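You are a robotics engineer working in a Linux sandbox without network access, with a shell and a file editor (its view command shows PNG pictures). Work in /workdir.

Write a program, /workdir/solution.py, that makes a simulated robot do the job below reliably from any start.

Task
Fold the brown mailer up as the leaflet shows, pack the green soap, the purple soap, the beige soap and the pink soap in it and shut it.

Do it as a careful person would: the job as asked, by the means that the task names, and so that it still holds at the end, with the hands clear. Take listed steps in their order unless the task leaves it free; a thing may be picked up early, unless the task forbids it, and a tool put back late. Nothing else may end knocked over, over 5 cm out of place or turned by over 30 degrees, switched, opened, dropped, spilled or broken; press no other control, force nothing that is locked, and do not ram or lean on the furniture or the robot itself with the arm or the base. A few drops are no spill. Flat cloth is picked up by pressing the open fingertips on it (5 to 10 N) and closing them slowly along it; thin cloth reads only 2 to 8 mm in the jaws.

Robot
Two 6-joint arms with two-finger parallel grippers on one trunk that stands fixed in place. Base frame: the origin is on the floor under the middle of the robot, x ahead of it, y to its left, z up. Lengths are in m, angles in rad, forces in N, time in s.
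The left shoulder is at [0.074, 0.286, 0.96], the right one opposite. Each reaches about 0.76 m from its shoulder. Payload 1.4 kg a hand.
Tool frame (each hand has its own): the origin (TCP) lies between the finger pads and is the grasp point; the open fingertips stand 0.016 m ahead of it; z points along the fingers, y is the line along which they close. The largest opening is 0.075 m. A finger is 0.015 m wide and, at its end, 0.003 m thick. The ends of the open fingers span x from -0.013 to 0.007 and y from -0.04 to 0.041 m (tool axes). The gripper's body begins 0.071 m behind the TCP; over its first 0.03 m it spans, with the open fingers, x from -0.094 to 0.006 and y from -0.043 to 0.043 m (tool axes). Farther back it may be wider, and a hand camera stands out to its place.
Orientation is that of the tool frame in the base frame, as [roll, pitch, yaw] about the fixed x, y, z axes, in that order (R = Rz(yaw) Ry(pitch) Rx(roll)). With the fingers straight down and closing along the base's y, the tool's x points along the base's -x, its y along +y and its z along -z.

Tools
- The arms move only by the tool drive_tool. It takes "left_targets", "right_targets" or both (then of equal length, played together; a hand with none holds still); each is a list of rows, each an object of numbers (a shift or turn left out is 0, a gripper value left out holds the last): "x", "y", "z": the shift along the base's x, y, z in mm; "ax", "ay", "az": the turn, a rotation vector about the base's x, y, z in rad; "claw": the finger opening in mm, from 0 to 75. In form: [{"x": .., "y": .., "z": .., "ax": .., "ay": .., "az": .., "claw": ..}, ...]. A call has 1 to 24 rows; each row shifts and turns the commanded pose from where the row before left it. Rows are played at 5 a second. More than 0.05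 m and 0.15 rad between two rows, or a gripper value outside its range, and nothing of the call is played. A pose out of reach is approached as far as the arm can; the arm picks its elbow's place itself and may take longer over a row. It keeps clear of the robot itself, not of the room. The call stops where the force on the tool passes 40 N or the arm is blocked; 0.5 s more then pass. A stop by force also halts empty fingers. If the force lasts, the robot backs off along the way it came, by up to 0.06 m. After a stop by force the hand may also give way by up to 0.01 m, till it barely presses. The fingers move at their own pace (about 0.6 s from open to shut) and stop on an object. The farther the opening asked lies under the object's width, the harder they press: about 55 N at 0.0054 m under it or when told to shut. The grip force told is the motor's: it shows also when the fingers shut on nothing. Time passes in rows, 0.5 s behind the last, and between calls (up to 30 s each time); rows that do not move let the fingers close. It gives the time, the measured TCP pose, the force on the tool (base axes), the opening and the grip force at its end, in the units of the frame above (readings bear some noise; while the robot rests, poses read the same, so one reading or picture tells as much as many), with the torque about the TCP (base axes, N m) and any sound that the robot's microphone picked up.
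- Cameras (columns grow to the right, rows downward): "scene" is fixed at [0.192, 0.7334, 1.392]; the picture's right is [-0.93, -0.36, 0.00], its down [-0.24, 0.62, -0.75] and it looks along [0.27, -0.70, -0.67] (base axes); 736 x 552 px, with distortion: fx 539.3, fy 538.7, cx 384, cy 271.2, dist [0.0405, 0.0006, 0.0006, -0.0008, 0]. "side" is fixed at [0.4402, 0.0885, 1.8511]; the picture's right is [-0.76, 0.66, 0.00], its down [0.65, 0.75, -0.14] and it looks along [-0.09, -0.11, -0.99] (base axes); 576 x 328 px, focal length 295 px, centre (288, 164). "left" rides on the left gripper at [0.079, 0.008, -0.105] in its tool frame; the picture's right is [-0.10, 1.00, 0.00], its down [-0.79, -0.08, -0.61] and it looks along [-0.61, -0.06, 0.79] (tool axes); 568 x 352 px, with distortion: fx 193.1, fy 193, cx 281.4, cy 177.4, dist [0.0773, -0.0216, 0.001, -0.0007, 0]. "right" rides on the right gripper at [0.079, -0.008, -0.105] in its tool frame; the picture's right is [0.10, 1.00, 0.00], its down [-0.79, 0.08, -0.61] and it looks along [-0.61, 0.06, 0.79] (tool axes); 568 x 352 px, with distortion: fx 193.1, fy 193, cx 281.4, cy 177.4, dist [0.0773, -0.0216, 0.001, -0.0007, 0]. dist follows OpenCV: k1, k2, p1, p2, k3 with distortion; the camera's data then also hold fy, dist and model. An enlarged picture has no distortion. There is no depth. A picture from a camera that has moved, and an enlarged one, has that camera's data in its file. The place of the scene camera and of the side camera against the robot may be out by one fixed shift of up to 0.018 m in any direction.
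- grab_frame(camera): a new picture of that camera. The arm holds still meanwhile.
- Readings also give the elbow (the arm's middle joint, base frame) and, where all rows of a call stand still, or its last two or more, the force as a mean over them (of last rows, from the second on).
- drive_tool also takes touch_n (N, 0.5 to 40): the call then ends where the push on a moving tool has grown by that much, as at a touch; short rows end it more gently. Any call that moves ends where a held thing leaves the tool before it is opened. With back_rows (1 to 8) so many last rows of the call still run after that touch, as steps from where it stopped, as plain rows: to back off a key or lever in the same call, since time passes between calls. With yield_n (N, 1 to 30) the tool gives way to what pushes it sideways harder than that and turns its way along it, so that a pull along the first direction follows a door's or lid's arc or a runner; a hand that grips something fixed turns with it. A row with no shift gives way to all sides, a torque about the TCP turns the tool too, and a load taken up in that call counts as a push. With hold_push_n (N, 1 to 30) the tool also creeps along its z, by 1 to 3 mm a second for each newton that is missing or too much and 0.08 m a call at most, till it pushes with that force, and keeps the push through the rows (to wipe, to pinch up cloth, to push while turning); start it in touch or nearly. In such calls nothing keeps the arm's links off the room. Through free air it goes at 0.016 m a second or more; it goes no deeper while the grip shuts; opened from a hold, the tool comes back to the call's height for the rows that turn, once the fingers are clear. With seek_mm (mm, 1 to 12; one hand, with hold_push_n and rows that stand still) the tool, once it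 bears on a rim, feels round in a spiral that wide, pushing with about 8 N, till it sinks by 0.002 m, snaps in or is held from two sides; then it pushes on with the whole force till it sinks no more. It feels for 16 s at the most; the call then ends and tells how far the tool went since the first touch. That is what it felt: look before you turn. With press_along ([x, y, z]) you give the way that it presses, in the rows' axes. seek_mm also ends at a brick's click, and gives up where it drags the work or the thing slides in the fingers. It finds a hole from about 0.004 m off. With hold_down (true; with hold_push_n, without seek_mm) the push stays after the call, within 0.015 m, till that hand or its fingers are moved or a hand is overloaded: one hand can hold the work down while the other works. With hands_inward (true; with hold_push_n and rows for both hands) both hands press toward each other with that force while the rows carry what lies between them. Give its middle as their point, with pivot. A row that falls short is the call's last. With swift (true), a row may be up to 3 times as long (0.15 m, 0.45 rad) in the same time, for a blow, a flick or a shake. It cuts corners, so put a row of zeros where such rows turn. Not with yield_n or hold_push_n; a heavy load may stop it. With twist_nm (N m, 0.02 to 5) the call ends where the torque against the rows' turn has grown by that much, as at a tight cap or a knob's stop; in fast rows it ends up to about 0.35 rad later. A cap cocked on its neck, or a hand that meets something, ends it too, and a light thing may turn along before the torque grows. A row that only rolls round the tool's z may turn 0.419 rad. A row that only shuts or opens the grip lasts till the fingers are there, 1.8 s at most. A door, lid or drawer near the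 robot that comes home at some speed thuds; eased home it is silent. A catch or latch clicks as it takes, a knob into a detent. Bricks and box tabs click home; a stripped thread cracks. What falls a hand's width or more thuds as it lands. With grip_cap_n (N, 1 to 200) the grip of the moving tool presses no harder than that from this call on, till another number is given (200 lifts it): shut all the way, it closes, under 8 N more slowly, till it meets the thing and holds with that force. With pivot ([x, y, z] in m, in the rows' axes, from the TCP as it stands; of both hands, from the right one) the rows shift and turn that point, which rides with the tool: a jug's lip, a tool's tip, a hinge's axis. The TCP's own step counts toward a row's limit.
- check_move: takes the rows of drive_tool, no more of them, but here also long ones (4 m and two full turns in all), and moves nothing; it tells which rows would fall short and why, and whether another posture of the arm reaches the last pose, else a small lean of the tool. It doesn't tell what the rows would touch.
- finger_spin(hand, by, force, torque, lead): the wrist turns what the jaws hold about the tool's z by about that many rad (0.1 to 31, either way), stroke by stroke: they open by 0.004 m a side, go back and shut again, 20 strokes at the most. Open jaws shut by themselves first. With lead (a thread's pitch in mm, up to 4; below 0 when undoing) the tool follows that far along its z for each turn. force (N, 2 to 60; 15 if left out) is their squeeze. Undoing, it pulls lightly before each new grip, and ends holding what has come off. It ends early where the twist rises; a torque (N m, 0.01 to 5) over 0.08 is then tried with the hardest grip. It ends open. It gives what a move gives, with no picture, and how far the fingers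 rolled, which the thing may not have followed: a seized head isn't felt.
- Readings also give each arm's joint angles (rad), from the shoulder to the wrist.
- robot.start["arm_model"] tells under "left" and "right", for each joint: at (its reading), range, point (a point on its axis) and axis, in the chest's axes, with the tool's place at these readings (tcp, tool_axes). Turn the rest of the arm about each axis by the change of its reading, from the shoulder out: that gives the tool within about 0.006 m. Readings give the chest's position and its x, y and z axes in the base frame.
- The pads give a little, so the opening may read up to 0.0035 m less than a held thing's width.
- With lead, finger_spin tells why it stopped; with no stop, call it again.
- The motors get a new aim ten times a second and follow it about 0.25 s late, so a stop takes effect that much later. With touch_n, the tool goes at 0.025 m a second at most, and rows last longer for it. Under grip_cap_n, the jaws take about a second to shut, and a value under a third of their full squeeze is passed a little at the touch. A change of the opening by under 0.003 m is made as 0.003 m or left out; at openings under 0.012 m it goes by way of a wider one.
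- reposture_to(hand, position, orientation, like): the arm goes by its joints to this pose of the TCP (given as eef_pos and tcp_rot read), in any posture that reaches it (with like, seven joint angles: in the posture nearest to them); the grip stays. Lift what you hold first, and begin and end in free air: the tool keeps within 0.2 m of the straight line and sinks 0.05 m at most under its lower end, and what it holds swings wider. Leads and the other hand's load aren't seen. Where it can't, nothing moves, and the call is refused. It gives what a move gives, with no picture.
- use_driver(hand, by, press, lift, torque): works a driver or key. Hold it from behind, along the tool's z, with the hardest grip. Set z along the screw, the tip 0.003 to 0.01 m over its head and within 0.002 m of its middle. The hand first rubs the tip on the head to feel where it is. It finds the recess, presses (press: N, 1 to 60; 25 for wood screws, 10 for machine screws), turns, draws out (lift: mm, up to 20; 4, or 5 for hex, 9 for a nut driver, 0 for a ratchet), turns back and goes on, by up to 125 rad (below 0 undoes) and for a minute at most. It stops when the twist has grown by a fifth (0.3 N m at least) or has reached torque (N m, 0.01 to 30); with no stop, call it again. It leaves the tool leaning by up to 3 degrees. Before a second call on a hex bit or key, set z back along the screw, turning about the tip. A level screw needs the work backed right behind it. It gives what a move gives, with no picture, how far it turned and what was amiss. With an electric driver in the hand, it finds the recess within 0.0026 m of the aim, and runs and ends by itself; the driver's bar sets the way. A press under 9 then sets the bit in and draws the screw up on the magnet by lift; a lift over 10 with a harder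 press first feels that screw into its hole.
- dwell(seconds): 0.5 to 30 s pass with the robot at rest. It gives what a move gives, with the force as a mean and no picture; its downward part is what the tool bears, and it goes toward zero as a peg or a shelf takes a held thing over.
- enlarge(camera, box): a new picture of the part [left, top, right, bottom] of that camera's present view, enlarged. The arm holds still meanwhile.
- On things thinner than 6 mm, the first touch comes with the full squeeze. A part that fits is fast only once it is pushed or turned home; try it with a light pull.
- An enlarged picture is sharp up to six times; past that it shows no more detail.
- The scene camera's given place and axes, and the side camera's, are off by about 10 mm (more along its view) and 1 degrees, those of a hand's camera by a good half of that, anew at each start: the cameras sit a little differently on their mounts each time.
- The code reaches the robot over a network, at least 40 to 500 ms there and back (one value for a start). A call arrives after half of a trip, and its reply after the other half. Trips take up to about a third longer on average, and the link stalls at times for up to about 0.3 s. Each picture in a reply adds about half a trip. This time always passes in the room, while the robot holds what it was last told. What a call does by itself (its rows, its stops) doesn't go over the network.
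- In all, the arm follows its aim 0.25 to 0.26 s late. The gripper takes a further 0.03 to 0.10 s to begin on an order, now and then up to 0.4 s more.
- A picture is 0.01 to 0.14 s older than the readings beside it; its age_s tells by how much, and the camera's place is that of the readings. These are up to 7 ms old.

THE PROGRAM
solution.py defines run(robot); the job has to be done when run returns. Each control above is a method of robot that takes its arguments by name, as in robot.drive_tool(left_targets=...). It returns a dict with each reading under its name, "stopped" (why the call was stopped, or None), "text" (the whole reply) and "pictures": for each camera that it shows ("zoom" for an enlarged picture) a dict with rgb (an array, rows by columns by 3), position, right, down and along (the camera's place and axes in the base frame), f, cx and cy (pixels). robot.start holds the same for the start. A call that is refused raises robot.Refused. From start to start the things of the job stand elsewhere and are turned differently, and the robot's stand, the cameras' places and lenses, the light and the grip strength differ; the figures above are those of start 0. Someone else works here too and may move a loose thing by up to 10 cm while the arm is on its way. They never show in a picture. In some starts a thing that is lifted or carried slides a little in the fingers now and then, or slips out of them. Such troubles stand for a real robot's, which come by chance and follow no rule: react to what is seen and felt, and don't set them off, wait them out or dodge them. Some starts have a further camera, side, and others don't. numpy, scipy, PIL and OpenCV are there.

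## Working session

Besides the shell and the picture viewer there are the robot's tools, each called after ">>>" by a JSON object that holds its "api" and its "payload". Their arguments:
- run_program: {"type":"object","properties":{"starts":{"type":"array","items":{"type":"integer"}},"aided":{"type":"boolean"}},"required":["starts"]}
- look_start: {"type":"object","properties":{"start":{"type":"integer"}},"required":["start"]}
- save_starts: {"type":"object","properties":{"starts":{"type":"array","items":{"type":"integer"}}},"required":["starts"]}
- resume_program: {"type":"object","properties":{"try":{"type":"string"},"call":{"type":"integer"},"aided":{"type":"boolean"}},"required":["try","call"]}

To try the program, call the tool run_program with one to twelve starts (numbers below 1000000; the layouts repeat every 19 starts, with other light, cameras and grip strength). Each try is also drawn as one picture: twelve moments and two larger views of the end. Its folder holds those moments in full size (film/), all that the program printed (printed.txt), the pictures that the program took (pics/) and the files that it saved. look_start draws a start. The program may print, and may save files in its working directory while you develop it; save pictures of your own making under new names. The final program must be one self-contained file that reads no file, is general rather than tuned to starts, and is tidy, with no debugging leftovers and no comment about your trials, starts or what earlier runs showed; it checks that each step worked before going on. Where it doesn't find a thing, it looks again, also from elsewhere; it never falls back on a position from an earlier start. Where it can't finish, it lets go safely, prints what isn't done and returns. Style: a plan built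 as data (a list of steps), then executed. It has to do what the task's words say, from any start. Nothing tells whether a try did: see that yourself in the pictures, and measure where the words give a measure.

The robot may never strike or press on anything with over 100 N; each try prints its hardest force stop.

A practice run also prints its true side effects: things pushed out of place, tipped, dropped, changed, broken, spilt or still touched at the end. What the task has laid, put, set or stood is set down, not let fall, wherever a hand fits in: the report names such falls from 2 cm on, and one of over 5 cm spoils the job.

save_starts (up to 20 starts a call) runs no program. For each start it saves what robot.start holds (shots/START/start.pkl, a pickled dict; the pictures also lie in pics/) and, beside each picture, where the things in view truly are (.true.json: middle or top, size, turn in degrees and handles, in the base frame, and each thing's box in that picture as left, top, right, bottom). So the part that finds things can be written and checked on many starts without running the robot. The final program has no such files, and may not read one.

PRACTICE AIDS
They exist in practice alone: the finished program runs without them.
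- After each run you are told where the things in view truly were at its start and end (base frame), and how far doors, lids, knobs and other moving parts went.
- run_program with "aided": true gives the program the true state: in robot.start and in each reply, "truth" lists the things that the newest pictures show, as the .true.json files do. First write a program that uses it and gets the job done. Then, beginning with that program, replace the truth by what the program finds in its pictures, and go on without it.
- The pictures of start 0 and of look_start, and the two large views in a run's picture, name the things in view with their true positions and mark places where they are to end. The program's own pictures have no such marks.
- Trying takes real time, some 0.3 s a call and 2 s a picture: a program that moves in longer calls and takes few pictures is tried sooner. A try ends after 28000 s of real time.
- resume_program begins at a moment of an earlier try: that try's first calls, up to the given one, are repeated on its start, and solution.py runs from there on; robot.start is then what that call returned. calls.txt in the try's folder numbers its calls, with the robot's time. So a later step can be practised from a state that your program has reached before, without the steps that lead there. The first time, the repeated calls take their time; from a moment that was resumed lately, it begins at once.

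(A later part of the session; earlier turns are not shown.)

```bash
cd /workdir && cat dev/pack.py dev/ed.py dev/fake.py dev/redo.py dev/pics.py dev/maps.py
```

```text
# ---------------------------------------------------------------- packing

class Slot(NamedTuple):
    """A soap's place in the mailer, where the fingertips lie on it (mm), and the leans that keep the hand off the lid."""

    place: tuple
    tips: tuple
    leans: tuple


class Load(NamedTuple):
    """A soap in a hand; its poses are turned so that the fingers close along their x."""

    name: str
    turn: float
    held: np.ndarray
    origin: np.ndarray
    goal: np.ndarray    # where it is to lie, if not in the mailer


SLOTS = dict(zip(SOAP_TINTS, [Slot((x, 26, 11), (0, -11, 0), (39, 42)) for x in (-32, 32)]
                 + [Slot((x, -19, 11), (0, -5, -2), (21, 18, 24)) for x in (-32, 32)]))
SOAP_GRIP, SOAP_ROOM, SOAP_SQUEEZE, SOAP_LET_GO = 20, 14 * MM, 8 * MM, 6 * MM
SOAP_VIEWPOINTS = np.array([(0.3, 0, -0.9), (0.4, 0.6, -0.7), (0.4, -0.6, -0.7), (0.75, 0, -0.65)])


def span(turn):
    return np.abs(rot(EZ * turn) @ SOAP)[0]


class Packer(Worker):
    """The ways in which the hands find the soaps and put them in the mailer."""

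    def note_soaps(self, sight, name):
        """Take this soap's place from the picture, and those of the others on the tray that aren't known yet."""
        self.soaps[name] = pose = find_soap(sight, name, self.soaps[name])
        if pose is not None and np.all(np.abs(apply(inv(self.tracker.box()), pose[:3, 3])[:2]) < (0.055, 0.04)):
            self.packed.add(name)
        for other in (other for other, known in self.soaps.items() if known is None and other != name):
            pose = find_soap(sight, other, None)
            if pose is not None and norm(MAP[self.tray] - pose[:3, 3]).min() < 0.03:
                self.soaps[other] = pose

    def seek(self, name):
        """Look for the soap where it was last, then on the tray, in the mailer and between the two."""
        box, tray, last = self.tracker.box(), MAP[self.tray].mean(0), self.soaps[name]
        for way in SOAP_VIEWPOINTS:
            for target in ([] if last is None else [last[:3, 3]]) + [tray, box[:3, 3], (tray + box[:3, 3]) / 2]:
                inside = norm(target - box[:3, 3]) < 0.07
                sight = self.sight(self.watch(list(self.arms.values()), target, way + inside * (0.6 * box[:3, 1] - EZ), 0.24))
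                self.tracker.update([sight])
                self.note_soaps(sight, name)
                if self.soaps[name] is not None:
                    return
        raise Trouble(f"the {name} is nowhere to be seen")

    def putting(self, name, goal, held):
        """Tool poses that take the soap, so held, from above its goal down onto it."""
        if goal is None:
            x, y, z = SLOTS[name].place
            way = self.tracker.box() @ frame(p=np.array([(x, -25, 80), (x, y - 6, z + 22), (x, y - 5, z + 4), (x, y, z)]) * MM)
        else:
            way = shifted(goal, np.outer([60, 22, 4, 0], EZ) * MM)
        return [pose @ inv(held) for pose in way]

    def moving(self, name, turn, tips, leans, goal=None, origin=None):
        """The stroke that takes the soap, with the fingertips at this place on it, and sets it down."""
        def course(turns):
            local = frame(turns, np.array(tips) * MM - turns @ TIP)
            taken = (self.soaps[name] if origin is None else origin) @ frame(rot(EZ * turn)) @ local
            return [shifted(taken, 0.055 * EZ), taken, *self.putting(name, goal, inv(local))], -turns[..., 2, 2]
        turns = np.array([rot(EX * lean * DEG) @ axes(-EZ, -EY) for lean in leans])
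        scenes = [self.mailer_cloud()] * 3 + [NOTHING] * 3
        return Stroke(course, turns, scenes, [span(turn) + SOAP_ROOM] * 2 + [span(turn)] * 4, (name, turn, goal), takes=self.soaps[name][:3, 3])

    def packing(self, name):
        """Pick the soap up, in a grip that also suits its place in the mailer."""
        return Job([self.moving(name, turn, *SLOTS[name][1:]) for turn in (0, np.pi)], self.take)

    def shifting(self, name):
        """Pick the soap up, to lay it where it is or on a free part of the tray, turned so that it can be packed from there."""
        others = [pose[:3, 3] for each, pose in self.soaps.items() if pose is not None and each != name] + [NOTHING[0]]
        free = without(MAP[ndimage.binary_erosion(self.tray, iterations=8)] * [1, 1, 0] + ON_TRAY * EZ, others, 0.07)
        arm, goals = self.arms["right" if MAP[self.tray][:, 1].mean() < 0.1 else "left"], []
        for place in [*free[np.argsort(norm(free - SHOULDER[arm.hand] - 0.39 * EX))[:1]], self.soaps[name][:3, 3]]:
            outward = np.arctan2(*(place - SHOULDER[arm.hand])[1::-1]) - np.pi / 2
            for aside in range(-60, 61, 15):
                goal = frame(rot(EZ * (outward + aside * DEG)), place)
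                if again := self.best(arm, [self.moving(name, 0, *SLOTS[name][1:], goal, goal)]):
                    goals.append((again.score, goal))
        goals = [goal for _, goal in sorted(goals, key=lambda each: -each[0])]
        return Job([self.moving(name, turn * DEG, (0, 0, -2), range(0, 49, 6), goal @ frame(rot(EZ * (turn + end) * DEG)))
                    for goal in goals[:4] for turn in (0, 90, 180, 270) for end in (0, 180)], self.take)

    def take(self, work):
        arm, (name, turn, goal) = work.arm, work.stroke.about
        self.travel(arm, work.poses()[0], span(turn) + SOAP_ROOM)
        for _ in range(3):
            self.soaps[name], _ = fit_soap(self.sight(arm), name, self.soaps[name], NEARBY)
            if self.soaps[name] is None:
                raise Trouble(f"the {name} isn't where it was")
            off = norm(work.poses()[0][:3, 3] - arm.aim[:3, 3])
            self.move(arm, work.poses()[0], settle=1, within=2 * MM)
            if off < 8 * MM:
                break
        (arm.way_out, taken), origin = work.poses()[:2], self.soaps[name] @ frame(rot(EZ * turn))
        self.move(arm, shifted(taken, 0.022 * EZ), pace=0.01, settle=1, within=2 * MM)
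        self.move(arm, taken, pace=0.008, settle=1)
        self.probe(arm, f'at soap miss{arm.miss() / MM}')
        for _ in range(2):
            self.set_claw(arm, span(turn) - SOAP_SQUEEZE, grip_cap_n=SOAP_GRIP)
        self.soaps[name] = None
        if abs(arm.opening + MM - span(turn)) > 4 * MM:
            self.set_claw(arm, span(turn) + SOAP_ROOM)
            raise Trouble(f"the fingers missed the {name}")
        arm.load = Load(name, turn, inv(taken) @ origin, origin, goal)
        self.leave(arm, shifted(taken, 0.07 * EZ))

    def put(self, arm):
        """Carry the held soap to its goal, see how it sits in the fingers, and set it down."""
        name, turn, held, _, goal = arm.load
        self.travel(arm, self.putting(name, goal, held)[0], arm.claw)
        sight = self.look(arm) if goal is None else self.sight(arm)
        if arm.opening < span(turn) - 5 * MM:
            arm.load = None
            raise Trouble(f"the {name} has slipped out")
        sight.hidden[:], expected = 0, arm.pose() @ held
        seen, _ = fit_soap(sight, name, expected @ frame(rot(-EZ * turn)), IN_HAND)
        slid = 0 if seen is None else seen[:3, 3] - expected[:3, 3]
        print('   slid', None if seen is None else (self.tracker.box()[:3, :3].T @ slid / MM, rotvec((inv(expected) @ seen)[:3, :3]) / DEG))
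        poses = shifted(np.array(self.putting(name, goal, held)), -slid)
        self.move(arm, poses[0], settle=1, within=2 * MM)
        self.move(arm, poses[1], pace=0.01, settle=2, within=2 * MM)
        self.move(arm, poses[2:], [0 * EZ, -3 * EZ], pace=0.005)
        self.probe(arm, f'put miss{arm.miss() / MM}')
        if arm.miss()[2] > 9 * MM:
            self.move(arm, poses[1::-1])
            raise Trouble(f"something is in the way of the {name}")
        self.set_claw(arm, span(turn) + SOAP_LET_GO)
        arm.load, self.soaps[name] = None, shifted(poses[-1], slid) @ held @ frame(rot(-EZ * turn))
        self.move(arm, poses[1::-1])
        self.tracker.doubt(3 * MM)

    def pack(self, station, name):
        """Take the soap a step on its way into the mailer, and see where it lies then."""
        if not any(arm.load for arm in self.arms.values()):
            if self.soaps[name] is None:
                return self.seek(name)
            try:
                self.work(station, lambda: self.packing(name))
            except OutOfReach:
                self.work(None, lambda: self.shifting(name))
        self.put(next(arm for arm in self.arms.values() if arm.load))
        self.seek(name)

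    def recover(self):
        if self.tray is not None:
            self.survey()

    def retire(self):
        """Set down what is still held, and take the hands away."""
        for arm in self.arms.values():
            with contextlib.suppress(Trouble, self.robot.Refused):
                self.let_go()
                if arm.load:
                    arm.load = arm.load._replace(goal=arm.load.origin)
                    self.put(arm)
                self.park(arm)
def sub(f,*pairs):
    f='/workdir/dev/'+f; s=open(f).read()
    for a,b in zip(pairs[::2],pairs[1::2]):
        assert a in s,(f,a)
        s=s.replace(a,b)
    open(f,'w').write(s)
def between(f,a,b,new):
    f='/workdir/dev/'+f; s=open(f).read(); i=s.index(a); j=s.index(b,i+1) if b else len(s)
    open(f,'w').write(s[:i]+new+s[j:])
# offline dry run: perfect arms, folds follow the first guess
import sys,os,time; sys.path.insert(0,'/workdir/dev'); os.environ.setdefault('MODS','kin cam blank body arm track table bench skills place pack plan')
from lib import *
import copy,json,traceback
np.set_printoptions(precision=1)
def truth(s):
    t={}
    for f in glob.glob(f'/workdir/shots/{s}/**/*.true.json',recursive=True): t.update({x['name']:x for x in json.load(open(f))['things']})
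    return t
class R:
    class Refused(Exception): pass
class Fake(Packer):
    quiet=False; robot=R; log=''
    def play(self,arm,orders,claws,**o):
        arm.order=orders[-1]; arm.claw=float(np.clip(np.ravel(claws)[-1],0,0.075)); arm.opening=max(arm.claw,0.0017)+0.007*(o.get('grip_cap_n')==SOAP_GRIP or bool(arm.load))
        q=arm.solve(arm.aim); arm.q=q-arm.give(q,arm.order); arm.reading=chain(arm.hand,arm.q)[0]
        self.rows=getattr(self,'rows',0)+len(orders)+5; self.heard=['click']*2
    def call(self,*a,**k): return {}
    def probe(self,*a): pass
    note=probe
    def look(self,arm): return self.sight(arm)
    def sight(self,arm):
        class S: hidden=np.zeros(1)
        return S
    def note_soaps(self,sight,name):
        if self.soaps[name] is None:
            for n in SOAP_TINTS: self.soaps[n]=frame(rot(EZ*self.true[n]['yaw']*DEG),self.true[n]['centre'])
        if np.all(np.abs(apply(inv(self.tracker.box()),self.soaps[name][:3,3])[:2])<(0.055,0.04)): self.packed.add(name)
    def expect(self,folds,creases,slid=0):
        folds=folds.copy(); wings=[BLANK.index[s+' wing'] for s in SIDES]
        for c in creases:
            if c in wings+[FLAP,LID] and self.tracker.folds[c]+0.1<folds[c]<80*DEG: folds[c]*=1.15
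            if c==BACK and self.tracker.folds[c]+0.1<folds[c]<60*DEG: folds[c]-=5*DEG
        super().expect(folds,creases,slid)
    def do(self,way):
        c=way.work; nm=way.job.perform.__qualname__.split('.')[1]; self.log+=nm[0].upper() if c.arm.hand=='left' else nm[0]
        super().do(way)
        if 'carry' in way.job.perform.__qualname__: self.log+='(%d,%d,%d)'%tuple(np.round(self.tracker.place*[100,100,1/DEG]))
        if self.tracker.folds[FRONT]>70*DEG: self.tracker.folds[FRONT]=max(self.tracker.folds[FRONT],85*DEG)
import lib; lib.fit_soap=lambda sight,name,pose,spread:(pose,1)
def fake(run,step,start=None):
    s=pickle.load(open(sorted(glob.glob(f'/workdir/runs/{run}'+('*' if start is None else f'_start{start}')))[0]+f'/state{step:02d}.pkl','rb'))
    b=Fake.__new__(Fake); b.heard=[]; b.arms={h:Arm.__new__(Arm) for h in HANDS}; b.tracker=Tracker.__new__(Tracker); b.tracker.arms=b.arms
    for h,a in b.arms.items():
        a.load=a.way_out=a.anchor=None; a.__dict__.update({k:v for k,v in s['arms'][h].items() if k!='holds'})
        if a.load: a.load=Load(*a.load)
    b.tracker.locked=np.arange(17)==0; b.tracker.update=lambda *a: True; b.tracker.__dict__.update(s['tracker']); b.tracker.adopt(b.tracker.state)
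    b.swung=set(); b.tried={h:[] for h in HANDS}; b.fixed,b.tray,b.soaps,b.packed,b.clicks,b.edge=NOTHING,None,dict.fromkeys(SOAP_TINTS),set(),dict.fromkeys(SIDES,0),0.2; b.__dict__.update(s['bench'])
    b.true=truth((start if start is not None else 11)%19); return b
def layout(s):
    b=fake('055',6); t=b.true=truth(s); m=t['brown mailer']; b.tracker.locked[1:]=False; b.tracker.folds[:]=0; b.tracker.place[:]=*m['centre'][:2],m['yaw']*DEG
    so=[t[n] for n in SOAP_TINTS]; mid=np.mean([s['centre'] for s in so],0); yaw=np.angle(np.mean([np.exp(1j*s['yaw']*DEG) for s in so]))
    b.tray=(np.abs((MAP-mid)@rot(EZ*yaw))[...,:2]<(0.088,0.083)).all(-1); c=b.mailer_cloud(); b.edge=c[:,0].min()
    leaf=pickle.load(open('/workdir/dev/leaflets.pkl','rb'))[s]
    b.fixed=np.vstack([leaf,rim_of(b.tray)+0.008*EZ])
    for h,a in b.arms.items(): a.aim=frame(axes(-EZ,-EX),(0.4,0.2*SIDE_OF[h],1.0)); b.play(a,[a.solve(a.aim)],0.07)
    return b
def once(act):
    def f(b):
        if b.stuck: raise Trouble('again')
        try: act(b)
        except OutOfReach: b.stuck=1; raise
    return f
Fake.stuck=0
def dry(b,first=1,last=99):
    import io,contextlib
    for k,step in list(enumerate(PLAN))[first:last]:
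        b.log=''; t0=time.time(); o=io.StringIO()
        with contextlib.redirect_stdout(o): ok=carry_out(b,step._replace(act=once(step.act)))
        tr=set(l.split(': ')[-1] for l in o.getvalue().splitlines() if 'slid' not in l)
        print(f'{k}'+b.log+(f' ({time.time()-t0:.0f}s)' if time.time()-t0>20 else '')+(f' !{tr}' if tr else ''),end=' ',flush=True)
        if not ok: print('FAILED',step.what,b.tracker.place*[100,100,1/DEG]); return False
    print('ok'); return True
def why(b,strokes,other=None):
    for st in strokes:
        poses,merit=st.course(st.turns); poses=np.array(poses); ok=np.nonzero(merit>-5)[0]
        if len(ok)>600: ok=ok[np.argsort(-merit[ok])[:600]]
        poses=poses[:,ok]; o=f'{getattr(st.about,"point",getattr(st.about,"tips",np.zeros(3)))[:2]/MM} n{len(ok)}'
        for arm in b.arms.values():
            free=leeway(arm.solve(poses)).min(0)>0.07
            tr=np.min([trunk_gap(apply(chain(arm.hand,arm.strained(arm.solve(p),st.press*(k>0)))[0],shape(o).hull)).min(1) for k,(p,o) in enumerate(zip(poses,st.openings))],0)>TRUNK_ROOM
            cl=np.array([clearance(arm,at,op,np.vstack([sc,b.things]+([] if other is None else [other]))) for at,op,sc in zip(poses,st.openings,st.scenes)])
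            m=free&tr
            o+=f' | {arm.hand[0]} reach{free.sum()} +trunk{m.sum()} clear{(cl.min(0)>=1).sum()} best{cl.min(0).max():.1f} both{(m&(cl.min(0)>=1)).sum()}'+(f' {cl[:,m][:,cl[:,m].min(0).argmax()]}' if m.any() else '')
        print(o)
exec(open('/workdir/dev/fake.py').read())
def sights(run,cs):
    arms={h:Arm.__new__(Arm) for h in HANDS}; S=[]
    for k in cs:
        d=shot(glob.glob(f'/workdir/runs/{run}/c{k:04d}_*.pkl')[0])
        for h in HANDS:
            arms[h].__dict__.update(copy.deepcopy(d['state']['arms'][h]))
            if arms[h].load: arms[h].load=Load(*arms[h].load)
        S.append(Sight(arms[d['hand']],View(d['pic']),arms[OTHER[d['hand']]]))
    tr=Tracker.__new__(Tracker); tr.arms=arms; tr.__dict__.update(copy.deepcopy(d['state']['tracker'])); tr.adopt(tr.state)
    return tr,S,d
def overlay(tr,s,card=False):
    im=(np.dstack([s.card*255]*3) if card else s.view.rgb).astype(np.uint8).copy(); fr=tr.frames()
    for i,o in enumerate(BLANK.outline):
        p=apply(fr[i],BLANK.rim[BLANK.rim_owner==i]); uv=s.view.project(p,s.camera()); cv2.polylines(im,[np.int32(uv*16)],True,(255,0,0),1,cv2.LINE_AA,4)
    return im
def redo(run,c,swung=None,n=2):
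    tr,S,d=sights(run,range(c-n+1,c+1))
    if n>1 and swung is None: swung=pickle.load(open(f'/workdir/runs/{run}/g{c:04d}.pkl','rb'))
    p0=tr.place*[1e3,1e3,1/DEG]; f0=np.round(tr.folds/DEG).astype(int); ok=tr.update(S,swung)
    print(c,p0,f0,'->',ok,f'{tr.share:.2f}',tr.place*[1e3,1e3,1/DEG],np.round(tr.folds/DEG).astype(int)); return tr,S
import sys,os; sys.path.insert(0,'/workdir/dev')
from lib import *
ims=[]
for c in map(int,sys.argv[2:]):
    d=pickle.load(open(glob.glob(f'/workdir/runs/{sys.argv[1]}*/c{c:04d}_*.pkl')[0],'rb')); im=cv2.imdecode(d['rgb'],1); cv2.putText(im,str(c),(4,14),0,0.5,(255,255,0)); ims.append(im)
montage(ims,cols=int(os.environ.get('C',3)))
exec(open('/workdir/dev/fake.py').read())
SEQ=[('front wall',82),('right back ear',78),('left back ear',78),('back wall',33),('right front ear',70),('left front ear',70),('right outer wall',44),'right',('left outer wall',44),'left',('right wing',90),('left wing',90),('tuck flap',18),('tuck flap',62),('lid',48)]
def stage(b,k,**more):
    f=b.tracker.folds; f[:]=0
    for s in SEQ[:k]+[(n.replace('_',' '),a) for n,a in more.items()]:
        if isinstance(s,str): f[SIDE_PARTS[s]]=ROLLED; f[[FRONT,BACK]]=90*DEG
        else: f[BLANK.index[s[0]]]=s[1]*DEG
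XS,YS,AS=(0.33,0.37,0.41,0.46,0.51),(0.25,0.15,0.05),(-130,-110,-90,-70,-50,-30)
def fmap(b,job,name='',XS=XS,YS=YS,AS=AS):
    t0=time.time(); o=''
    for x in XS[::-1]:
        o+=f'{x} '
        for a in AS:
            for y in YS:
                b.tracker.place[:]=x,y,a*DEG; w=b.plan(job()); o+='.' if w is None else w.work.arm.hand[0]
            o+=' '
        o+='\n'
    print(f'{name} ({time.time()-t0:.0f}s) y{YS} yaw{AS}\n'+o,end='',flush=True)
def bare():
    b=layout(11); b.fixed=NOTHING; b.tray=None; return b
def built(s,place):
    b=layout(s); stage(b,10); b.tracker.place[:]=place[0]/100,place[1]/100,place[2]*DEG
    for a in b.arms.values(): a.aim=PARKED[a.hand]; b.play(a,[a.solve(a.aim)],0.07)
    return b
```

```bash
cd /workdir && grep -v " : " runs/070_start0/log.txt | cut -c1-200 | head -150
```

```text
== 0 s0 c0 t0 real0 cpu1 finding the mailer
  c20 look l 0.97 d5.4 M(339,204,0,-64,0)
  c22 look r 0.98 d17.8
== 1 s1 c26 t29 real29 cpu3 raising a panel to hold the blank by
  c26 pinch at[347 203 -62] l s2.8 z[  0   0 -10] x[-10   0   0] 
  c28 look l 0.93 d6.2
  c38 . up tip[ 52.1 -66.   18.4] w51.5 g0 F[  1   2 -16] fw=0(4)
  c45 survey 0.98 d2.8 fw=4
== 1 s2 c45 t64 real72 cpu5 raising a panel to hold the blank by
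  c45 pinch at[346 204 -63] l s1.9 z[ -1   0 -10] x[-10   0   1] 
  c49 look l 0.94 d1.1
  c58 . up tip[ 57.5 -73.4  18.1] w50.5 g4 F[  2   4 -14] fw=4(49)
  c65 survey 0.98 d6.6 fw=20 M(342,206,0,-63,0)
== 1 s3 c65 t105 real117 cpu7 raising a panel to hold the blank by
  c65 bend at[350 208 -63] r s1.3 z[-3  3 -9] x[ 9 -3 -4] | hold l s2.2 z[ 4 -4 -9] x[ 6 -6  5]
  c67 look l 0.96 d0.8
  c73 look r 0.82 d4.5
  c81 . set miss[-0.4  0.2 -0.2] tip[  53.  -111.7    3.7] w0.0 g40 F[-1  2 -5]
  c93 survey 0.99 d3.3 fw=39
== 1 s4 c93 t146 real177 cpu10 raising a panel to hold the blank by
  c93 bend at[350 208 -63] r s2.4 z[-5  2 -8] x[ 8  1 -5] | hold l s3.1 z[  0   0 -10] x[  0 -10   0]
  c95 look l 0.92 d0.9
  c101 look r 0.83 d0.5
  c108 . set miss[-4.7 -4.7 -4.7] tip[  55.8 -108.1    9.3] w0.0 g37 F[-1  1 -1]
  c119 . bent holder[ 0.3 -0.   0. ] tip[ 54.2 -28.1  27.2] w0.0 g38 F[ -2   3 -11] fw=79(144) rfe=0(-16) lfe=0(-16)
  c133 survey 0.95 d0.6 fw=86 rfe=-9(-10)
== 3 s5 c133 t210 real279 cpu15 folding the right back ear
  c133 carry at[350 209 -63] l s3.0 z[  0   1 -10] x[-10   0   0] 
folding the right back ear: the arm fell short
  c139 survey 0.96 d0.4
== 3 s6 c139 t223 real292 cpu16 folding the right back ear
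  c139 carry at[350 208 -63] r s2.9 z[-3  1 -9] x[10  0 -3] 
  c142 look r 0.93 d3.1
  c150 . carried miss[ 2.4 -0.6 -1.2] tip[ 140.4 -128.3   27.6] w2.0 g55 F[ 1 -1  1] lfe=-0(-9) M(341,83,0,-83,0)
  c158 survey 0.97 d3.9 lfe=-9(-9)
  c158 pinch at[350  86 -83] l s2.6 z[  0   2 -10] x[  0 -10  -2] 
folding the right back ear: the arm fell short
  c164 survey 0.98 d0.4
== 3 s7 c164 t265 real344 cpu20 folding the right back ear
  c164 pinch at[350  86 -83] l s2.1 z[  0   0 -10] x[  0 -10   0] 
  c167 look l 0.92 d2.7
  c177 . up tip[96.8 77.2 18.7] w55.9 g5 F[ -3   1 -13] rbe=0(49)
  c183 survey 0.97 d2.8 rbe=20(20)
== 3 s8 c183 t304 real394 cpu23 folding the right back ear
  c183 bend at[350  87 -83] r s3.6 z[-6  0 -8] x[  0 -10   0] | hold l s3.1 z[  0   0 -10] x[ 5 -9  0]
  c185 look l 0.95 d2.7
  c192 look r 0.95 d3.2
  c199 . set miss[ 1.7 -0.5  1.7] tip[130.5  79.4   6.7] w0.0 g41 F[-2 -1 -1]
  c212 . bent holder[-0.  0.  0.] tip[54.3 76.7 22.5] w0.0 g40 F[-1 -1 -3] rbe=75(144)
  c225 survey 0.98 d4.2 rbe=82(81)
== 4 s9 c225 t356 real474 cpu25 folding the left back ear
  c225 pinch at[351  86 -83] l s2.7 z[  0   2 -10] x[  0 -10  -2] 
  c228 look l 0.92 d1.2
  c238 . up tip[-94.5  75.1  20.1] w56.1 g4 F[  2   1 -17] lbe=0(50)
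  c244 survey 0.98 d2.0 lbe=21(21)
== 4 s10 c244 t394 real520 cpu28 folding the left back ear
  c244 bend at[350  88 -83] l s3.8 z[ 7  3 -7] x[ 4 -9  0] | hold r s3.0 z[ -2   1 -10] x[ 9 -2 -3]
  c246 look r 0.93 d3.4
  c253 look l 0.90 d1.6
  c257 . set miss[ 0.5  0.3 -0.8] tip[-131.3   77.6    1.9] w0.0 g13 F[ 3  2 -4]
  c270 . bent holder[-0.  0. -0.] tip[-54.3  80.2  28.7] w0.0 g13 F[ 4  3 -3] lbe=75(139)
  c283 survey 0.98 d2.3 lbe=78(76)
== 5 s11 c283 t447 real602 cpu31 folding the back wall
  c283 twist at[351  88 -84] l s-1.5 z[ 2 -3 -9] x[ -1 -10   2] 
  c285 look l 0.95 d0.7
  c292 . twisted tip[-96.8  40.9  34.6] w1.5 g55 F[ 1  4 -9] bw=0(46) lbe=78(79) M(319,90,0,-83,0)
  c301 survey 0.81 d3.1 fw=100 row=5(0) M(343,85,20,-83,20)
== 5 s12 c301 t480 real654 cpu34 folding the back wall
  c301 twist at[349  90 -83] l s-2.0 z[ 2 -3 -9] x[-1 -9  3] 
  c303 look l 0.68 d0.3 bw=0(21)
  c310 . twisted tip[-92.7  50.6  40.8] w1.5 g56 F[ 1  3 -8] bw=0(48) M(328,87,0,-83,0)
  c318 survey 0.34 d0.0 bw=23 M(338,87,0,-84,0)
  c321 survey 0.87 d2.0 fw=86 row=1(0)
== 5 s13 c321 t515 real705 cpu36 folding the back wall
  c321 twist at[347  91 -84] r s0.4 z[ -2   1 -10] x[  1 -10  -1] 
  c324 look r 0.97 d5.0
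  c330 . twisted tip[85.5 42.1 45.5] w1.5 g55 F[ 0  2 -8] bw=23(74) M(340,92,0,-85,0)
  c339 survey 0.90 d3.5 bw=36 lbe=78(76)
== 6 s14 c339 t555 real759 cpu38 folding the right front ear
  c339 bend at[349  93 -84] r s3.8 z[-4  2 -9] x[-9 -4  3] | hold l s2.2 z[ 4  1 -9] x[-9  0 -4]
  c342 look l 0.94 d1.2
  c349 look r 0.82 d0.8
  c354 . set miss[-0.   0.6 -1.1] tip[116.3 -80.6  29.1] w0.0 g42 F[3 0 6]
  c367 . bent holder[ 0.2  0.3 -0. ] tip[ 66.2 -33.7  32.3] w0.0 g42 F[ 0 -1 -2] rfe=71(142)
  c381 survey 0.90 d9.7 rfe=73(79) M(347,87,0,-83,0)
== 7 s15 c381 t612 real860 cpu40 folding the left front ear
  c381 bend at[357  90 -83] l s3.5 z[ 4 -4 -8] x[9 1 4] | hold r s2.9 z[-4  1 -9] x[ 9  0 -4]
  c384 look r 0.93 d2.7
  c392 look l 0.88 d1.6
  c397 . set miss[ 0.4  0.  -1.1] tip[-118.4  -78.2   32.8] w0.0 g41 F[ 4 -1 -2]
  c410 . bent holder[ 0.3  0.2 -0. ] tip[-64.3 -29.3  36. ] w0.0 g41 F[ 1  0 -2] lfe=71(134)
  c424 survey 0.90 d1.7 lfe=73(74)
== 8 s16 c424 t669 real968 cpu43 folding the right outer wall
  c424 bend at[355  91 -83] r s2.2 z[-5  5 -7] x[-5 -8 -3] | hold l s2.9 z[  1   1 -10] x[-10   0  -1]
  c427 look l 0.86 d1.1
  c434 look r 0.84 d2.2 rfe=75(79) M(344,85,1,-83,0)
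   !! c440 stopped: stopped in row 4 (right hand): the force on the tool passed its limit at 40 N (the readings are from after the
    [('l', array([286.7, 144. , 808.3]), [0.9, 0.0, 0.3]), ('r', array([ 375.5, -108.3,  747.6]), [-0.5, 0.2, -0.3])]
folding the right outer wall: stopped in row 4 (right hand): the force on the tool passed its limit at 40 N (the readings are from after the stop); the commanded pose is now the measured one
  c453 survey 0.03 d0.1 lfe=73(67) M(404,186,35,16,38)
  c456 survey 0.29 d0.0
  c460 survey 0.11 d0.0
folding the right outer wall: the mailer can't be made out
  c463 survey 0.24 d0.0
  c466 survey 0.22 d0.0
  c470 survey 0.16 d0.0
folding the right outer wall: the mailer can't be made out
  c473 survey 0.22 d0.0
  c476 survey 0.24 d0.0
  c480 survey 0.16 d0.0
folding the right outer wall: the mailer can't be made out
  c483 survey 0.18 d0.0
  c486 survey 0.36 d0.0
  c490 survey 0.17 d0.0
folding the right outer wall: the mailer can't be made out
== 8 s17 c490 end
```

```bash
cd /workdir && grep -v " : " runs/070_start13/log.txt | cut -c1-170 | sed -n '1,200p' | grep -v "look" | head -130; ls runs/070_start0/film runs/070_start0 | head -40
```

```text
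== 0 s0 c0 t0 real0 cpu1 finding the mailer
== 1 s1 c26 t35 real33 cpu3 raising a panel to hold the blank by
  c26 pinch at[478 268 -97] l s-0.4 z[-3  0 -9] x[-9  0  3] 
  c38 . up tip[-56.2 -68.1  16.8] w53.0 g0 F[  0  -1 -20] fw=0(4)
  c45 survey 0.98 d9.2 fw=3(4)
== 1 s2 c45 t75 real83 cpu5 raising a panel to hold the blank by
  c45 pinch at[474 269 -96] l s-0.1 z[ -3   0 -10] x[-10   0   3] 
  c60 . up tip[-53.6 -66.1  13.3] w51.9 g0 F[  0  -1 -20]
  c68 survey 0.99 d0.9
== 1 s3 c68 t130 real140 cpu8 raising a panel to hold the blank by
  c68 pinch at[474 268 -96] l s-0.7 z[ -3   0 -10] x[-10   0   3] 
  c83 . up tip[-54.3 -71.7  15. ] w56.9 g5 F[  0  -1 -21] fw=5(49) M(479,270,0,-96,0)
  c91 survey 0.98 d2.0 fw=20(22)
== 1 s4 c91 t185 real205 cpu10 raising a panel to hold the blank by
  c91 bend at[472 269 -96] r s2.7 z[-7  3 -7] x[4 9 0] | hold l s2.3 z[  0   0 -10] x[  0 -10   0]
  c110 . set miss[-0.7  2.4  1.8] tip[  20.9 -109.1    6.6] w0.0 g27 F[-3  3 -3]
   !! c113 stopped: stopped in row 3 (right hand): the arm was blocked (hand on something outside); the commanded pose is now the 
    [('l', array([504.3, 304.4, 744.8]), [0.2, -0.9, 3.5]), ('r', array([383. , 257.1, 771.9]), [-1.0, 0.4, -0.6])]
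raising a panel to hold the blank by: stopped in row 3 (right hand): the arm was blocked (hand on something outside); the commanded pose is now the measured one
  c125 survey 0.39 d0.2 fw=79(50) bw=-0(3) M(550,242,66,-83,19)
  c129 survey 0.95 d95.1 fw=42(41) M(544,223,5,-79,2)
== 1 s5 c129 t250 real316 cpu15 raising a panel to hold the blank by
  c129 pinch at[538 221 -79] l s0.7 z[ 0  6 -8] x[ 0 -8 -6] 
  c143 . up tip[94.2 70.4 19. ] w51.1 g0 F[ -5  -5 -11] bw=0(0) rbe=0(17) row=1(5) M(540,228,1,-82,0)
  c150 survey 0.96 d23.8 rbe=12(13) row=6(4) M(538,232,1,-82,0)
== 1 s6 c150 t301 real380 cpu18 raising a panel to hold the blank by
  c150 pinch at[531 231 -82] l s1.3 z[ 0  5 -9] x[ 0 -9 -5] 
  c163 . up tip[95.6 74.1 18.4] w49.5 g4 F[ -2  -2 -16] rbe=13(58)
  c170 survey 0.98 d16.0 rbe=26 M(532,243,0,-83,0)
== 1 s7 c170 t351 real448 cpu21 raising a panel to hold the blank by
  c170 pinch at[525 243 -84] l s2.3 z[ 0  4 -9] x[ 0 -9 -4] 
  c184 . up tip[-94.6  78.8  20.1] w54.6 g5 F[  2  -1 -16] lbe=0(48)
  c191 survey 0.98 d0.3 lbe=20(21)
== 1 s8 c191 t402 real511 cpu25 raising a panel to hold the blank by
  c191 carry at[525 243 -83] l s3.1 z[  0   0 -10] x[10 -3  0] 
  c201 . carried miss[0.6 2.4 0.5] tip[-48.2 -28.6   0.1] w70.6 g1 F[-2 -2 -5] row=6(0) M(501,244,0,-83,0)
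  c209 survey 0.98 d7.9 row=2(0)
  c209 bend at[494 245 -83] r s3.8 z[-6  6 -5] x[7 7 0] | hold l s2.1 z[  0   0 -10] x[  0 -10   0]
  c227 . set miss[-0.1  0.7  0.6] tip[ 22.4 -91.9  16.8] w0.0 g28 F[-2  2 -2]
  c238 . bent holder[ 0.1  0.1 -0. ] tip[ 23.3 -28.3  23.5] w0.0 g28 F[ -7  10 -10] fw=79(144) rfe=0(-18) lfe=0(-18)
  c251 survey 0.97 d4.6 fw=87(86) rfe=-10(-10) lfe=0(-10)
== 3 s9 c251 t516 real670 cpu34 folding the right back ear
  c251 carry at[494 244 -83] l s3.1 z[  1   1 -10] x[10  0  1] 
  c264 . carried miss[ 0.8 -0.2 -0. ] tip[   2.5 -120.9   28.5] w2.0 g55 F[ 1  2 -9] M(443,204,1,-83,0)
  c271 survey 0.97 d0.9
  c271 bend at[436 203 -83] r s3.2 z[-2  5 -8] x[-7 -6 -2] | hold l s2.9 z[  3   0 -10] x[10  0  3]
  c284 . set miss[-1.  -0.5 -0.1] tip[136.3  76.    5.3] w0.0 g42 F[-4  4 -5]
  c296 . bent holder[ 0.2  0.1 -0. ] tip[57.4 75.6 24.3] w0.0 g42 F[-1  1 -4] rbe=75(145)
  c309 survey 0.97 d2.0 rbe=84(82)
== 4 s10 c309 t603 real795 cpu38 folding the left back ear
  c309 bend at[437 202 -83] l s3.8 z[ 7  3 -7] x[ 4 -9  0] | hold r s1.2 z[-2  7 -7] x[ 2 -7 -7]
  c325 . set miss[0.5 0.7 0.9] tip[-129.9   78.     6.6] w0.0 g42 F[1 2 1]
  c338 . bent holder[ 0.1  0.  -0. ] tip[-53.1  77.5  24.8] w0.0 g42 F[ 3  1 -1] lbe=75(144)
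  c351 survey 0.98 d4.3 lbe=80(80)
== 5 s11 c351 t664 real875 cpu40 folding the back wall
  c351 carry at[437 202 -83] l s3.0 z[  1   1 -10] x[-10   0  -1] 
  c364 . carried miss[-2.  -0.2 -1.7] tip[ 33.6 -12.5  26.9] w2.0 g55 F[ 1 -2  1] M(463,243,0,-63,0)
  c373 survey 0.98 d1.8
  c373 twist at[454 243 -63] l s0.1 z[  2  -2 -10] x[  0 -10   1] 
  c381 . twisted tip[-86.2  42.6  36.5] w1.6 g55 F[-1  1 -7] bw=-0(62) M(460,242,0,-63,0)
  c390 survey 0.91 d4.3 bw=30 M(465,245,0,-63,0)
== 6 s12 c390 t746 real985 cpu44 folding the right front ear
  c390 bend at[457 242 -63] r s3.6 z[-3  3 -9] x[-10   0   3] | hold l s2.8 z[ 5  0 -9] x[-9  0 -5]
  c406 . set miss[1.1 0.4 0.6] tip[116.3 -72.5  31.2] w0.0 g42 F[1 1 2]
  c419 . bent holder[ 0.5  0.4 -0. ] tip[ 63.7 -31.9  30.8] w0.0 g42 F[-1  0 -2] rfe=71(151)
  c433 survey 0.92 d1.0 rfe=73(85)
== 7 s13 c433 t810 real1099 cpu47 folding the left front ear
  c433 bend at[457 243 -64] l s4.1 z[ 5  2 -8] x[ 8 -1  5] | hold r s0.8 z[-8  0 -6] x[ 6  0 -8]
  c446 . set miss[0.2 0.8 0.5] tip[-119.2  -63.9   32. ] w0.0 g40 F[ 0  0 -1] lfe=0(-2)
  c459 . bent holder[-0.1 -0.  -0. ] tip[-63.5 -30.6  31.4] w0.0 g39 F[ 1  1 -2] lfe=71(138)
  c472 survey 0.93 d1.1 fw=84 lfe=71(78) M(469,249,0,-64,0)
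== 8 s14 c472 t868 real1216 cpu50 folding the right outer wall
  c472 carry at[461 246 -64] l s3.0 z[  0   1 -10] x[-10   0   0] 
  c484 . carried miss[-3.6  1.2 -0.5] tip[  32.3 -103.4   28.1] w2.0 g56 F[ 2 -2  0] bw=29(25) M(445,210,0,-83,0)
  c492 survey 0.96 d0.8 bw=24
  c492 bend at[438 208 -84] r s3.1 z[-5  5 -7] x[-7 -7  0] | hold l s3.1 z[  1   1 -10] x[10  0  1]
  c512 . set miss[0.4 3.8 2.2] tip[189.  -44.3   0.3] w0.0 g39 F[ 0  0 -1] row=1(6) rwtT=1(3) M(442,212,0,-83,0)
  c531 . bent holder[-3.8  1.7 -0. ] tip[ 93.2 -49.8  96.2] w0.0 g39 F[ 3 -1  2] rfe=74(88) row=44(83) rwtT=1(6) riw=1(5)
  c544 survey 0.97 d2.2 rwtT=1(1) riw=1(1) M(446,212,0,-83,0)
== 9 s15 c544 t987 real1433 cpu56 rolling the right wall in
  c544 carry at[438 210 -84] l s3.0 z[  0   1 -10] x[-10   0   0] 
  c557 . carried miss[ 3.5 -1.4 -0.1] tip[ 71.4 -23.8  28.5] w2.0 g55 F[ 0 -2 -6] M(470,193,0,-63,0)
  c565 survey 0.95 d1.4
  c565 roll at[461 190 -63] r s2.8 z[ 0  6 -8] x[ 0 -8 -6] | hold l s1.0 z[  1  -2 -10] x[ -1 -10   2]
  c575 . twisted tip[-90.2  22.1  27.4] w1.6 g55 F[-1 -2 -3] bw=24(92) rbe=83(88) lbe=81(88) M(453,195,0,-69,0)
  c581 . roll tip[111.5   2.   98.9] w60.1 g0 F[-1  0 -2] row=44(84) rwtT=1(8) riw=1(8) rwg=1(-3)
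  c583 . roll tip[70.8 -0.2 57.2] w60.1 g0 F[-2  2 -7] rfe=75(90) row=44(90) rwtT=1(16) riw=1(81)
  c585 . roll tip[65.2 -9.9 21.9] w28.1 g1 F[-2  3 -7] rbe=83(92) riw=1(134)
   !! c586 stopped: stopped in row 4 (right hand): the held thing left the tool; the commanded pose is now the measured one
    [('l', array([442.8, 282.4, 771.9]), [-2.1, 0.7, 3.8]), ('r', array([480.6, 123.8, 749.2]), [-1.4, -1.7, 2.3])]
rolling the right wall in: stopped in row 4 (right hand): the held thing left the tool; the commanded pose is now the measured one
  c598 survey 0.79 d19.1 bw=46 rfe=75(85) row=46(51) riw=1(75) lbe=81(80) M(457,193,0,-68,0)
== 9 s16 c598 t1101 real1617 cpu67 rolling the right wall in
  c598 carry at[449 190 -68] l s3.0 z[ -2   1 -10] x[-10   0   2] 
  c610 . carried miss[2.7 0.1 1.7] tip[  56.4 -103.5   30.5] w2.0 g55 F[ 2 -3 -2] bw=46(41) row=46(42) riw=1(80) M(441,135,0,-87,0)
  c618 survey 0.74 d1.9 bw=41 row=50(42) riw=1(75)
  c618 roll at[433 133 -87] r s2.0 z[ 0  4 -9] x[ 0 -9 -4] | hold l s1.5 z[  1   1 -10] x[ -1 -10  -1]
  c627 . twisted tip[-88.6  26.1  32.8] w1.6 g55 F[-1  1 -7] bw=41(92) M(444,133,0,-85,0)
  c633 . roll tip[104.3 -15.7  95.7] w60.5 g0 F[ 0  0 -1]
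  c635 . roll tip[ 65.8 -21.6  55.6] w60.5 g0 F[-2  2 -8] rwtT=1(21) riw=1(100)
  c637 . roll tip[ 70.2 -20.8  54. ] w29.3 g2 F[ -6   6 -17] rbe=83(88) rfe=75(106) row=50(51)
  c639 . roll tip[ 71.8 -20.4  53.9] w22.2 g2 F[ -7   6 -26]
  c642 . squeezed tip[ 73.9 -17.8  56.4] w3.9 g5 F[-3  5 -9]
  c645 . eased tip[124.9 -33.5  45. ] w12.1 g0 F[1 0 0] rfe=75(81) row=50(18) rwtT=1(18) riw=1(84)
  c648 . squeezed tip[135.9 -36.6  21.9] w3.5 g8 F[ -8   5 -13] row=50(-0) rwtT=1(12) riw=1(92) M(444,139,0,-86,0)
   !! c649 stopped: stopped in row 4 (right hand): the held thing left the tool; the commanded pose is now the measured one
    [('l', array([457.8, 226.8, 777.1]), [-0.6, 0.5, 2.3]), ('r', array([405.6,  -5.6, 765. ]), [0.2, 0.6, 2.0])]
rolling the right wall in: stopped in row 4 (right hand): the held thing left the tool; the commanded pose is now the measured one
  c662 survey 0.82 d5.8 bw=48 rbe=83(82) rwtT=1(17) riw=1(75)
== 9 s17 c662 t1217 real1802 cpu74 rolling the right wall in
  c662 roll at[435 136 -85] r s2.8 z[ 0  6 -8] x[ 0 -8 -6] | hold l s1.4 z[  1   2 -10] x[ -1 -10  -2]
  c670 . twisted tip[-89.6  23.9  31.6] w1.6 g55 F[-1  2 -9] bw=48(91) M(440,138,0,-84,0)
rolling the right wall in: the mailer isn't where it was
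  c679 survey 0.88 d1.7 bw=47 row=67 rwtT=43 riw=4(74)
== 9 s18 c679 t1254 real1846 cpu78 rolling the right wall in
  c679 roll at[434 134 -85] r s2.2 z[ 0  5 -9] x[ 0 -9 -5] | hold l s0.7 z[  2   2 -10] x[ -1 -10  -2]
  c687 . twisted tip[-89.   23.9  29.8] w1.6 g55 F[-1  1 -8] bw=47(91) lbe=79(83) M(435,140,0,-88,0)
  c692 . roll tip[102.1 -16.9  96.5] w59.7 g0 F[ 0  0 -1]
  c694 . roll tip[ 72.2 -32.7  42.4] w59.7 g0 F[-1  1 -2] row=67(8)
  c696 . roll tip[ 64.  -32.2  18.3] w28.9 g0 F[-1  2 -5] rfe=75(92)
  c698 . roll tip[ 77.7 -43.2   6.3] w21.5 g0 F[ 1  1 -2] rfe=75(85)
  c701 . squeezed tip[ 86.3 -20.2  19.7] w3.5 g0 F[1 0 4] rfe=75(91) lbe=79(78) M(443,135,0,-83,0)
  c704 . eased tip[104.4 -23.6  14.3] w12.5 g5 F[ 5 -2  1] rfe=75(68)
   !! c705 stopped: stopped in row 3 (right hand): the held thing left the tool; the commanded pose is now the measured one
    [('l', array([452. , 218.4, 773.6]), [-0.3, 0.1, 1.7]), ('r', array([422.3,  35.3, 757.4]), [-0.1, 0.0, 0.0])]
rolling the right wall in: stopped in row 3 (right hand): the held thing left the tool; the commanded pose is now the measured one
  c718 survey 0.88 d9.7 fw=78(77) bw=47 rfe=75(85) rwtT=46 lbe=77(76) M(442,128,0,-82,0)
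== 9 s19 c718 t1318 real1952 cpu81 rolling the right wall in
  c718 roll at[433 125 -83] r s2.0 z[ 0  7 -7] x[ 0 -7 -7] | hold l s0.1 z[  2   2 -10] x[ -1 -10  -2]
  c727 . twisted tip[-89.8  25.   30.6] w1.6 g55 F[-1 -1 -6] bw=47(91) lbe=77(78) M(434,128,0,-85,0)
runs/070_start0:
c0005_left.pkl
c0007_left.pkl
c0009_left.pkl
c0012_right.pkl
c0014_right.pkl
c0016_right.pkl
c0019_left.pkl
c0020_right.pkl
c0022_right.pkl
c0025_left.pkl
c0026_right.pkl
c0028_left.pkl
c0038_left.pkl
c0044_left.pkl
c0045_right.pkl
c0049_left.pkl
c0058_left.pkl
c0064_left.pkl
c0065_right.pkl
c0067_left.pkl
c0073_right.pkl
c0081_right.pkl
c0092_left.pkl
c0093_right.pkl
c0095_left.pkl
c0101_right.pkl
c0108_right.pkl
c0119_right.pkl
c0132_left.pkl
c0133_right.pkl
c0138_left.pkl
c0139_right.pkl
c0142_right.pkl
c0150_right.pkl
c0157_left.pkl
c0158_right.pkl
c0163_left.pkl
c0164_right.pkl
c0167_left.pkl
```

```bash
cd /workdir && ls runs/070_start0/film runs/070_start0/*.png runs/070_start0/*.txt; sed -n 425,445p runs/070_start0/calls.txt; grep -n "c43[0-9]\|c44[0-9]" runs/070_start0/log.txt | cut -c1-200; cat dev/lib.py dev/mont.py dev/show.py dev/build.py
```

```text
runs/070_start0/calls.txt
runs/070_start0/film.png
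runs/070_start0/log.txt
runs/070_start0/printed.txt

runs/070_start0/film:
00_0s.png
01_24s.png
02_59s.png
03_87s.png
04_126s.png
05_164s.png
06_242s.png
07_309s.png
08_427s.png
09_532s.png
10_692s.png
11_758s.png
425 676.0 s drive_tool
426 677.8 s drive_tool
427 677.9 s grab_frame
428 679.0 s drive_tool
429 680.9 s drive_tool
430 681.9 s drive_tool
431 683.2 s drive_tool
432 684.4 s drive_tool
433 687.4 s drive_tool
434 687.5 s grab_frame
435 688.6 s drive_tool
436 690.3 s drive_tool
437 691.7 s drive_tool
438 692.7 s drive_tool
439 693.6 s drive_tool
440 695.3 s drive_tool
441 696.0 s reposture_to
442 696.8 s reposture_to
443 697.7 s drive_tool
444 698.9 s drive_tool
445 700.3 s drive_tool
180:  c434 look r 0.84 d2.2 rfe=75(79) M(344,85,1,-83,0)
181:   !! c440 stopped: stopped in row 4 (right hand): the force on the tool passed its limit at 40 N (the readings are from after the
import sys,glob,pickle,numpy as np,cv2,os
from PIL import Image
from scipy.optimize import least_squares
from scipy import ndimage
np.set_printoptions(suppress=True,linewidth=200,precision=2)
for _f in os.environ.get('MODS','kin cam').split(): exec(compile(open(f'/workdir/dev/{_f}.py').read(),f'/workdir/dev/{_f}.py','exec'))
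rad,deg=np.radians,np.degrees
def load(f):
    d=pickle.load(open(f[:-4]+'.pkl','rb')); d['pic']['rgb']=np.array(Image.open(f[:-4]+'.png').convert('RGB')); d['name']=f; return d
def reading(r,h): return frame(Rot.from_euler('xyz',r[h+'_tcp_rot']).as_matrix(),r[h+'_eef_pos'])
def montage(ims,out='/tmp/m.png',cols=3):
    h=max(i.shape[0] for i in ims); w=max(i.shape[1] for i in ims); W=np.zeros((h*((len(ims)+cols-1)//cols),w*cols,3),np.uint8)
    for k,i in enumerate(ims): W[k//cols*h:k//cols*h+i.shape[0],k%cols*w:k%cols*w+i.shape[1]]=np.clip(i,0,255)
    Image.fromarray(W).save(out)
def shot(f):
    d=pickle.load(open(f,'rb')); d['pic']['rgb']=cv2.imdecode(d['rgb'],1); return d
import sys
from PIL import Image,ImageDraw
# usage: mont.py out cols width files...
out,cols,w=sys.argv[1],int(sys.argv[2]),int(sys.argv[3]); fs=sys.argv[4:]
ims=[Image.open(f).convert('RGB') for f in fs]
ims=[i.resize((w,int(i.height*w/i.width)),Image.LANCZOS) for i in ims]
h=max(i.height for i in ims)
W=Image.new('RGB',(w*cols,h*((len(ims)+cols-1)//cols)))
for k,(i,f) in enumerate(zip(ims,fs)):
    ImageDraw.Draw(i).text((3,3),f.split('/')[-1],fill='red'); W.paste(i,(k%cols*w,k//cols*h))
W.save(out)
# show.py run call... : replay the tracker on saved pictures and draw the model (red before, green/blue after)
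import sys,os; sys.path.insert(0,'/workdir/dev'); os.environ.setdefault('MODS','kin cam blank body arm track')
from lib import *
import copy,time
def rebuild(f):
    d=pickle.load(open(f,'rb')); d['pic']['rgb']=cv2.imdecode(d['rgb'],1); arms={h:Arm.__new__(Arm) for h in HANDS}; tr=Tracker.__new__(Tracker); tr.arms=arms
    for h,a in arms.items(): a.card_tint=None; a.__dict__.update(d['state']['arms'][h])
    tr.locked=np.arange(17)==0; tr.__dict__.update(d['state']['tracker']); tr.adopt(tr.state)
    g=os.path.dirname(f)+'/g'+os.path.basename(f)[1:5]+'.pkl'; d['guess']=pickle.load(open(g,'rb')) if os.path.exists(g) else None
    d['true']={t['name'][13:].replace('lid wing','wing'):t['now'] for t in d['truth'] or [] if 'now' in t}
    return d,tr,arms[d['hand']],View(d['pic'])
def sights_of(f):
    d,tr,arm,v=rebuild(f); out=[Sight(arm,v,tr.arms[OTHER[arm.hand]])]
    g=glob.glob(os.path.dirname(f)+'/c%04d_%s.pkl'%(int(os.path.basename(f)[1:5])-1,OTHER[arm.hand]))
    if g and d['guess'] is not None:
        d2,_,_,v2=rebuild(g[0]); out.insert(0,Sight(tr.arms[OTHER[arm.hand]],v2,arm)); d['true'].update(d2['true'])
    return d,tr,out
def draw(im,tr,s,col=None,S=1):
    uv,n,H=tr.outline(s)
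    if not len(uv): return
    off,st=edge_search(s.brown,uv,n,3+0*uv[:,0],0.8,s.hidden)
    for p,o,k in zip(uv,off,st): cv2.circle(im,tuple(np.round((p*S+(S-1)/2)*16).astype(int)),8+8*S,col or ((0,255,0) if k>2.5 and abs(o)<1.3 else (0,60,255)),-1,cv2.LINE_AA,4)
def files(run,calls):
    fs=sorted(glob.glob(f'/workdir/runs/{run}*/c[0-9]*.pkl'))
    return [f for f in fs if not calls or int(os.path.basename(f)[1:5]) in calls]
def short(n): return ''.join(w[0] for w in n.split()) + {'wall top': 'T', 'wing': 'g', 'lid': 'id'}.get(n.split(' ', 1)[-1], '')
if __name__=='__main__':
    ims=[]; S=int(os.environ.get('S',1)); mode=os.environ.get('D','pf')
    for f in files(sys.argv[1],[int(c) for c in sys.argv[2:]]):
        d,tr,ss=sights_of(f); pics=[cv2.resize(s.view.rgb.astype('u1'),None,fx=S,fy=S,interpolation=cv2.INTER_CUBIC) for s in ss]
        if 'p' in mode: [draw(im,tr,s,(255,0,0),S) for im,s in zip(pics,ss)]
        g=d['guess']
        if g is not None and isinstance(g[0],dict):
            for n,a in g[0].items(): tr.folds[BLANK.index[n]]=a
            g=range(17)
        f0=tr.folds.copy(); t=time.time(); [tr.age(s.arm) for s in ss]; tr.search(ss,g or ()); q=tr.fit(ss)
        print(os.path.basename(f),'%.2f %.1fs'%(q,time.time()-t),tr.place*[1e3,1e3,1/DEG],' '.join(f'{short(n)}={f0[i]/DEG:.0f}>{tr.folds[i]/DEG:.0f}({d["true"].get(n,np.nan):.0f})' for i,n in enumerate(BLANK.names) if abs(f0[i]-tr.folds[i])>4*DEG or abs(tr.folds[i]/DEG-d['true'].get(n,tr.folds[i]/DEG))>5))
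        if 'f' in mode: [draw(im,tr,s,None,S) for im,s in zip(pics,ss)]
        for im in pics: cv2.putText(im,os.path.basename(f)[:-4]+' %.2f'%q,(4,14),0,0.5,(255,255,0)); ims.append(im)
    montage(ims,cols=int(os.environ.get('C',3)))
import sys,glob,pickle,base64,zlib,ast,os
# build.py exp.py [run step|cNNN]
mods=os.environ.get('MODS','kin cam blank body arm track table bench skills place pack plan').split()
src=''.join(open(f'/workdir/dev/{m}.py').read() for m in mods)+open('/workdir/dev/debug.py').read()+'\n'+open(sys.argv[1]).read()
st=''
if len(sys.argv)>2:
    d=sorted(glob.glob(f'/workdir/runs/{sys.argv[2]}*'))[0]
    if sys.argv[3][0]=='c':
        n=int(sys.argv[3][1:]); s=pickle.load(open(glob.glob(f'{d}/c{n:04d}_*.pkl')[0],'rb'))['state']; s.update(calls=n,step=0); s.setdefault('bench',pickle.load(open(sorted(glob.glob(d+'/state*.pkl'))[-1],'rb'))['bench']); raw=pickle.dumps(s)
    else: raw=open(f'{d}/state{int(sys.argv[3]):02d}.pkl','rb').read()
    st=base64.b64encode(zlib.compress(raw)).decode()
    print('resume',os.path.basename(d),'call',pickle.loads(raw)['calls'])
src+=f'\nSTATE={st!r}\n'; ast.parse(src); open('/workdir/solution.py','w').write(src)
```

```bash
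cd /workdir && python3 dev/pics.py 070_start0 423 424 427 434 452 453 && echo ok
```

```text
ok
```

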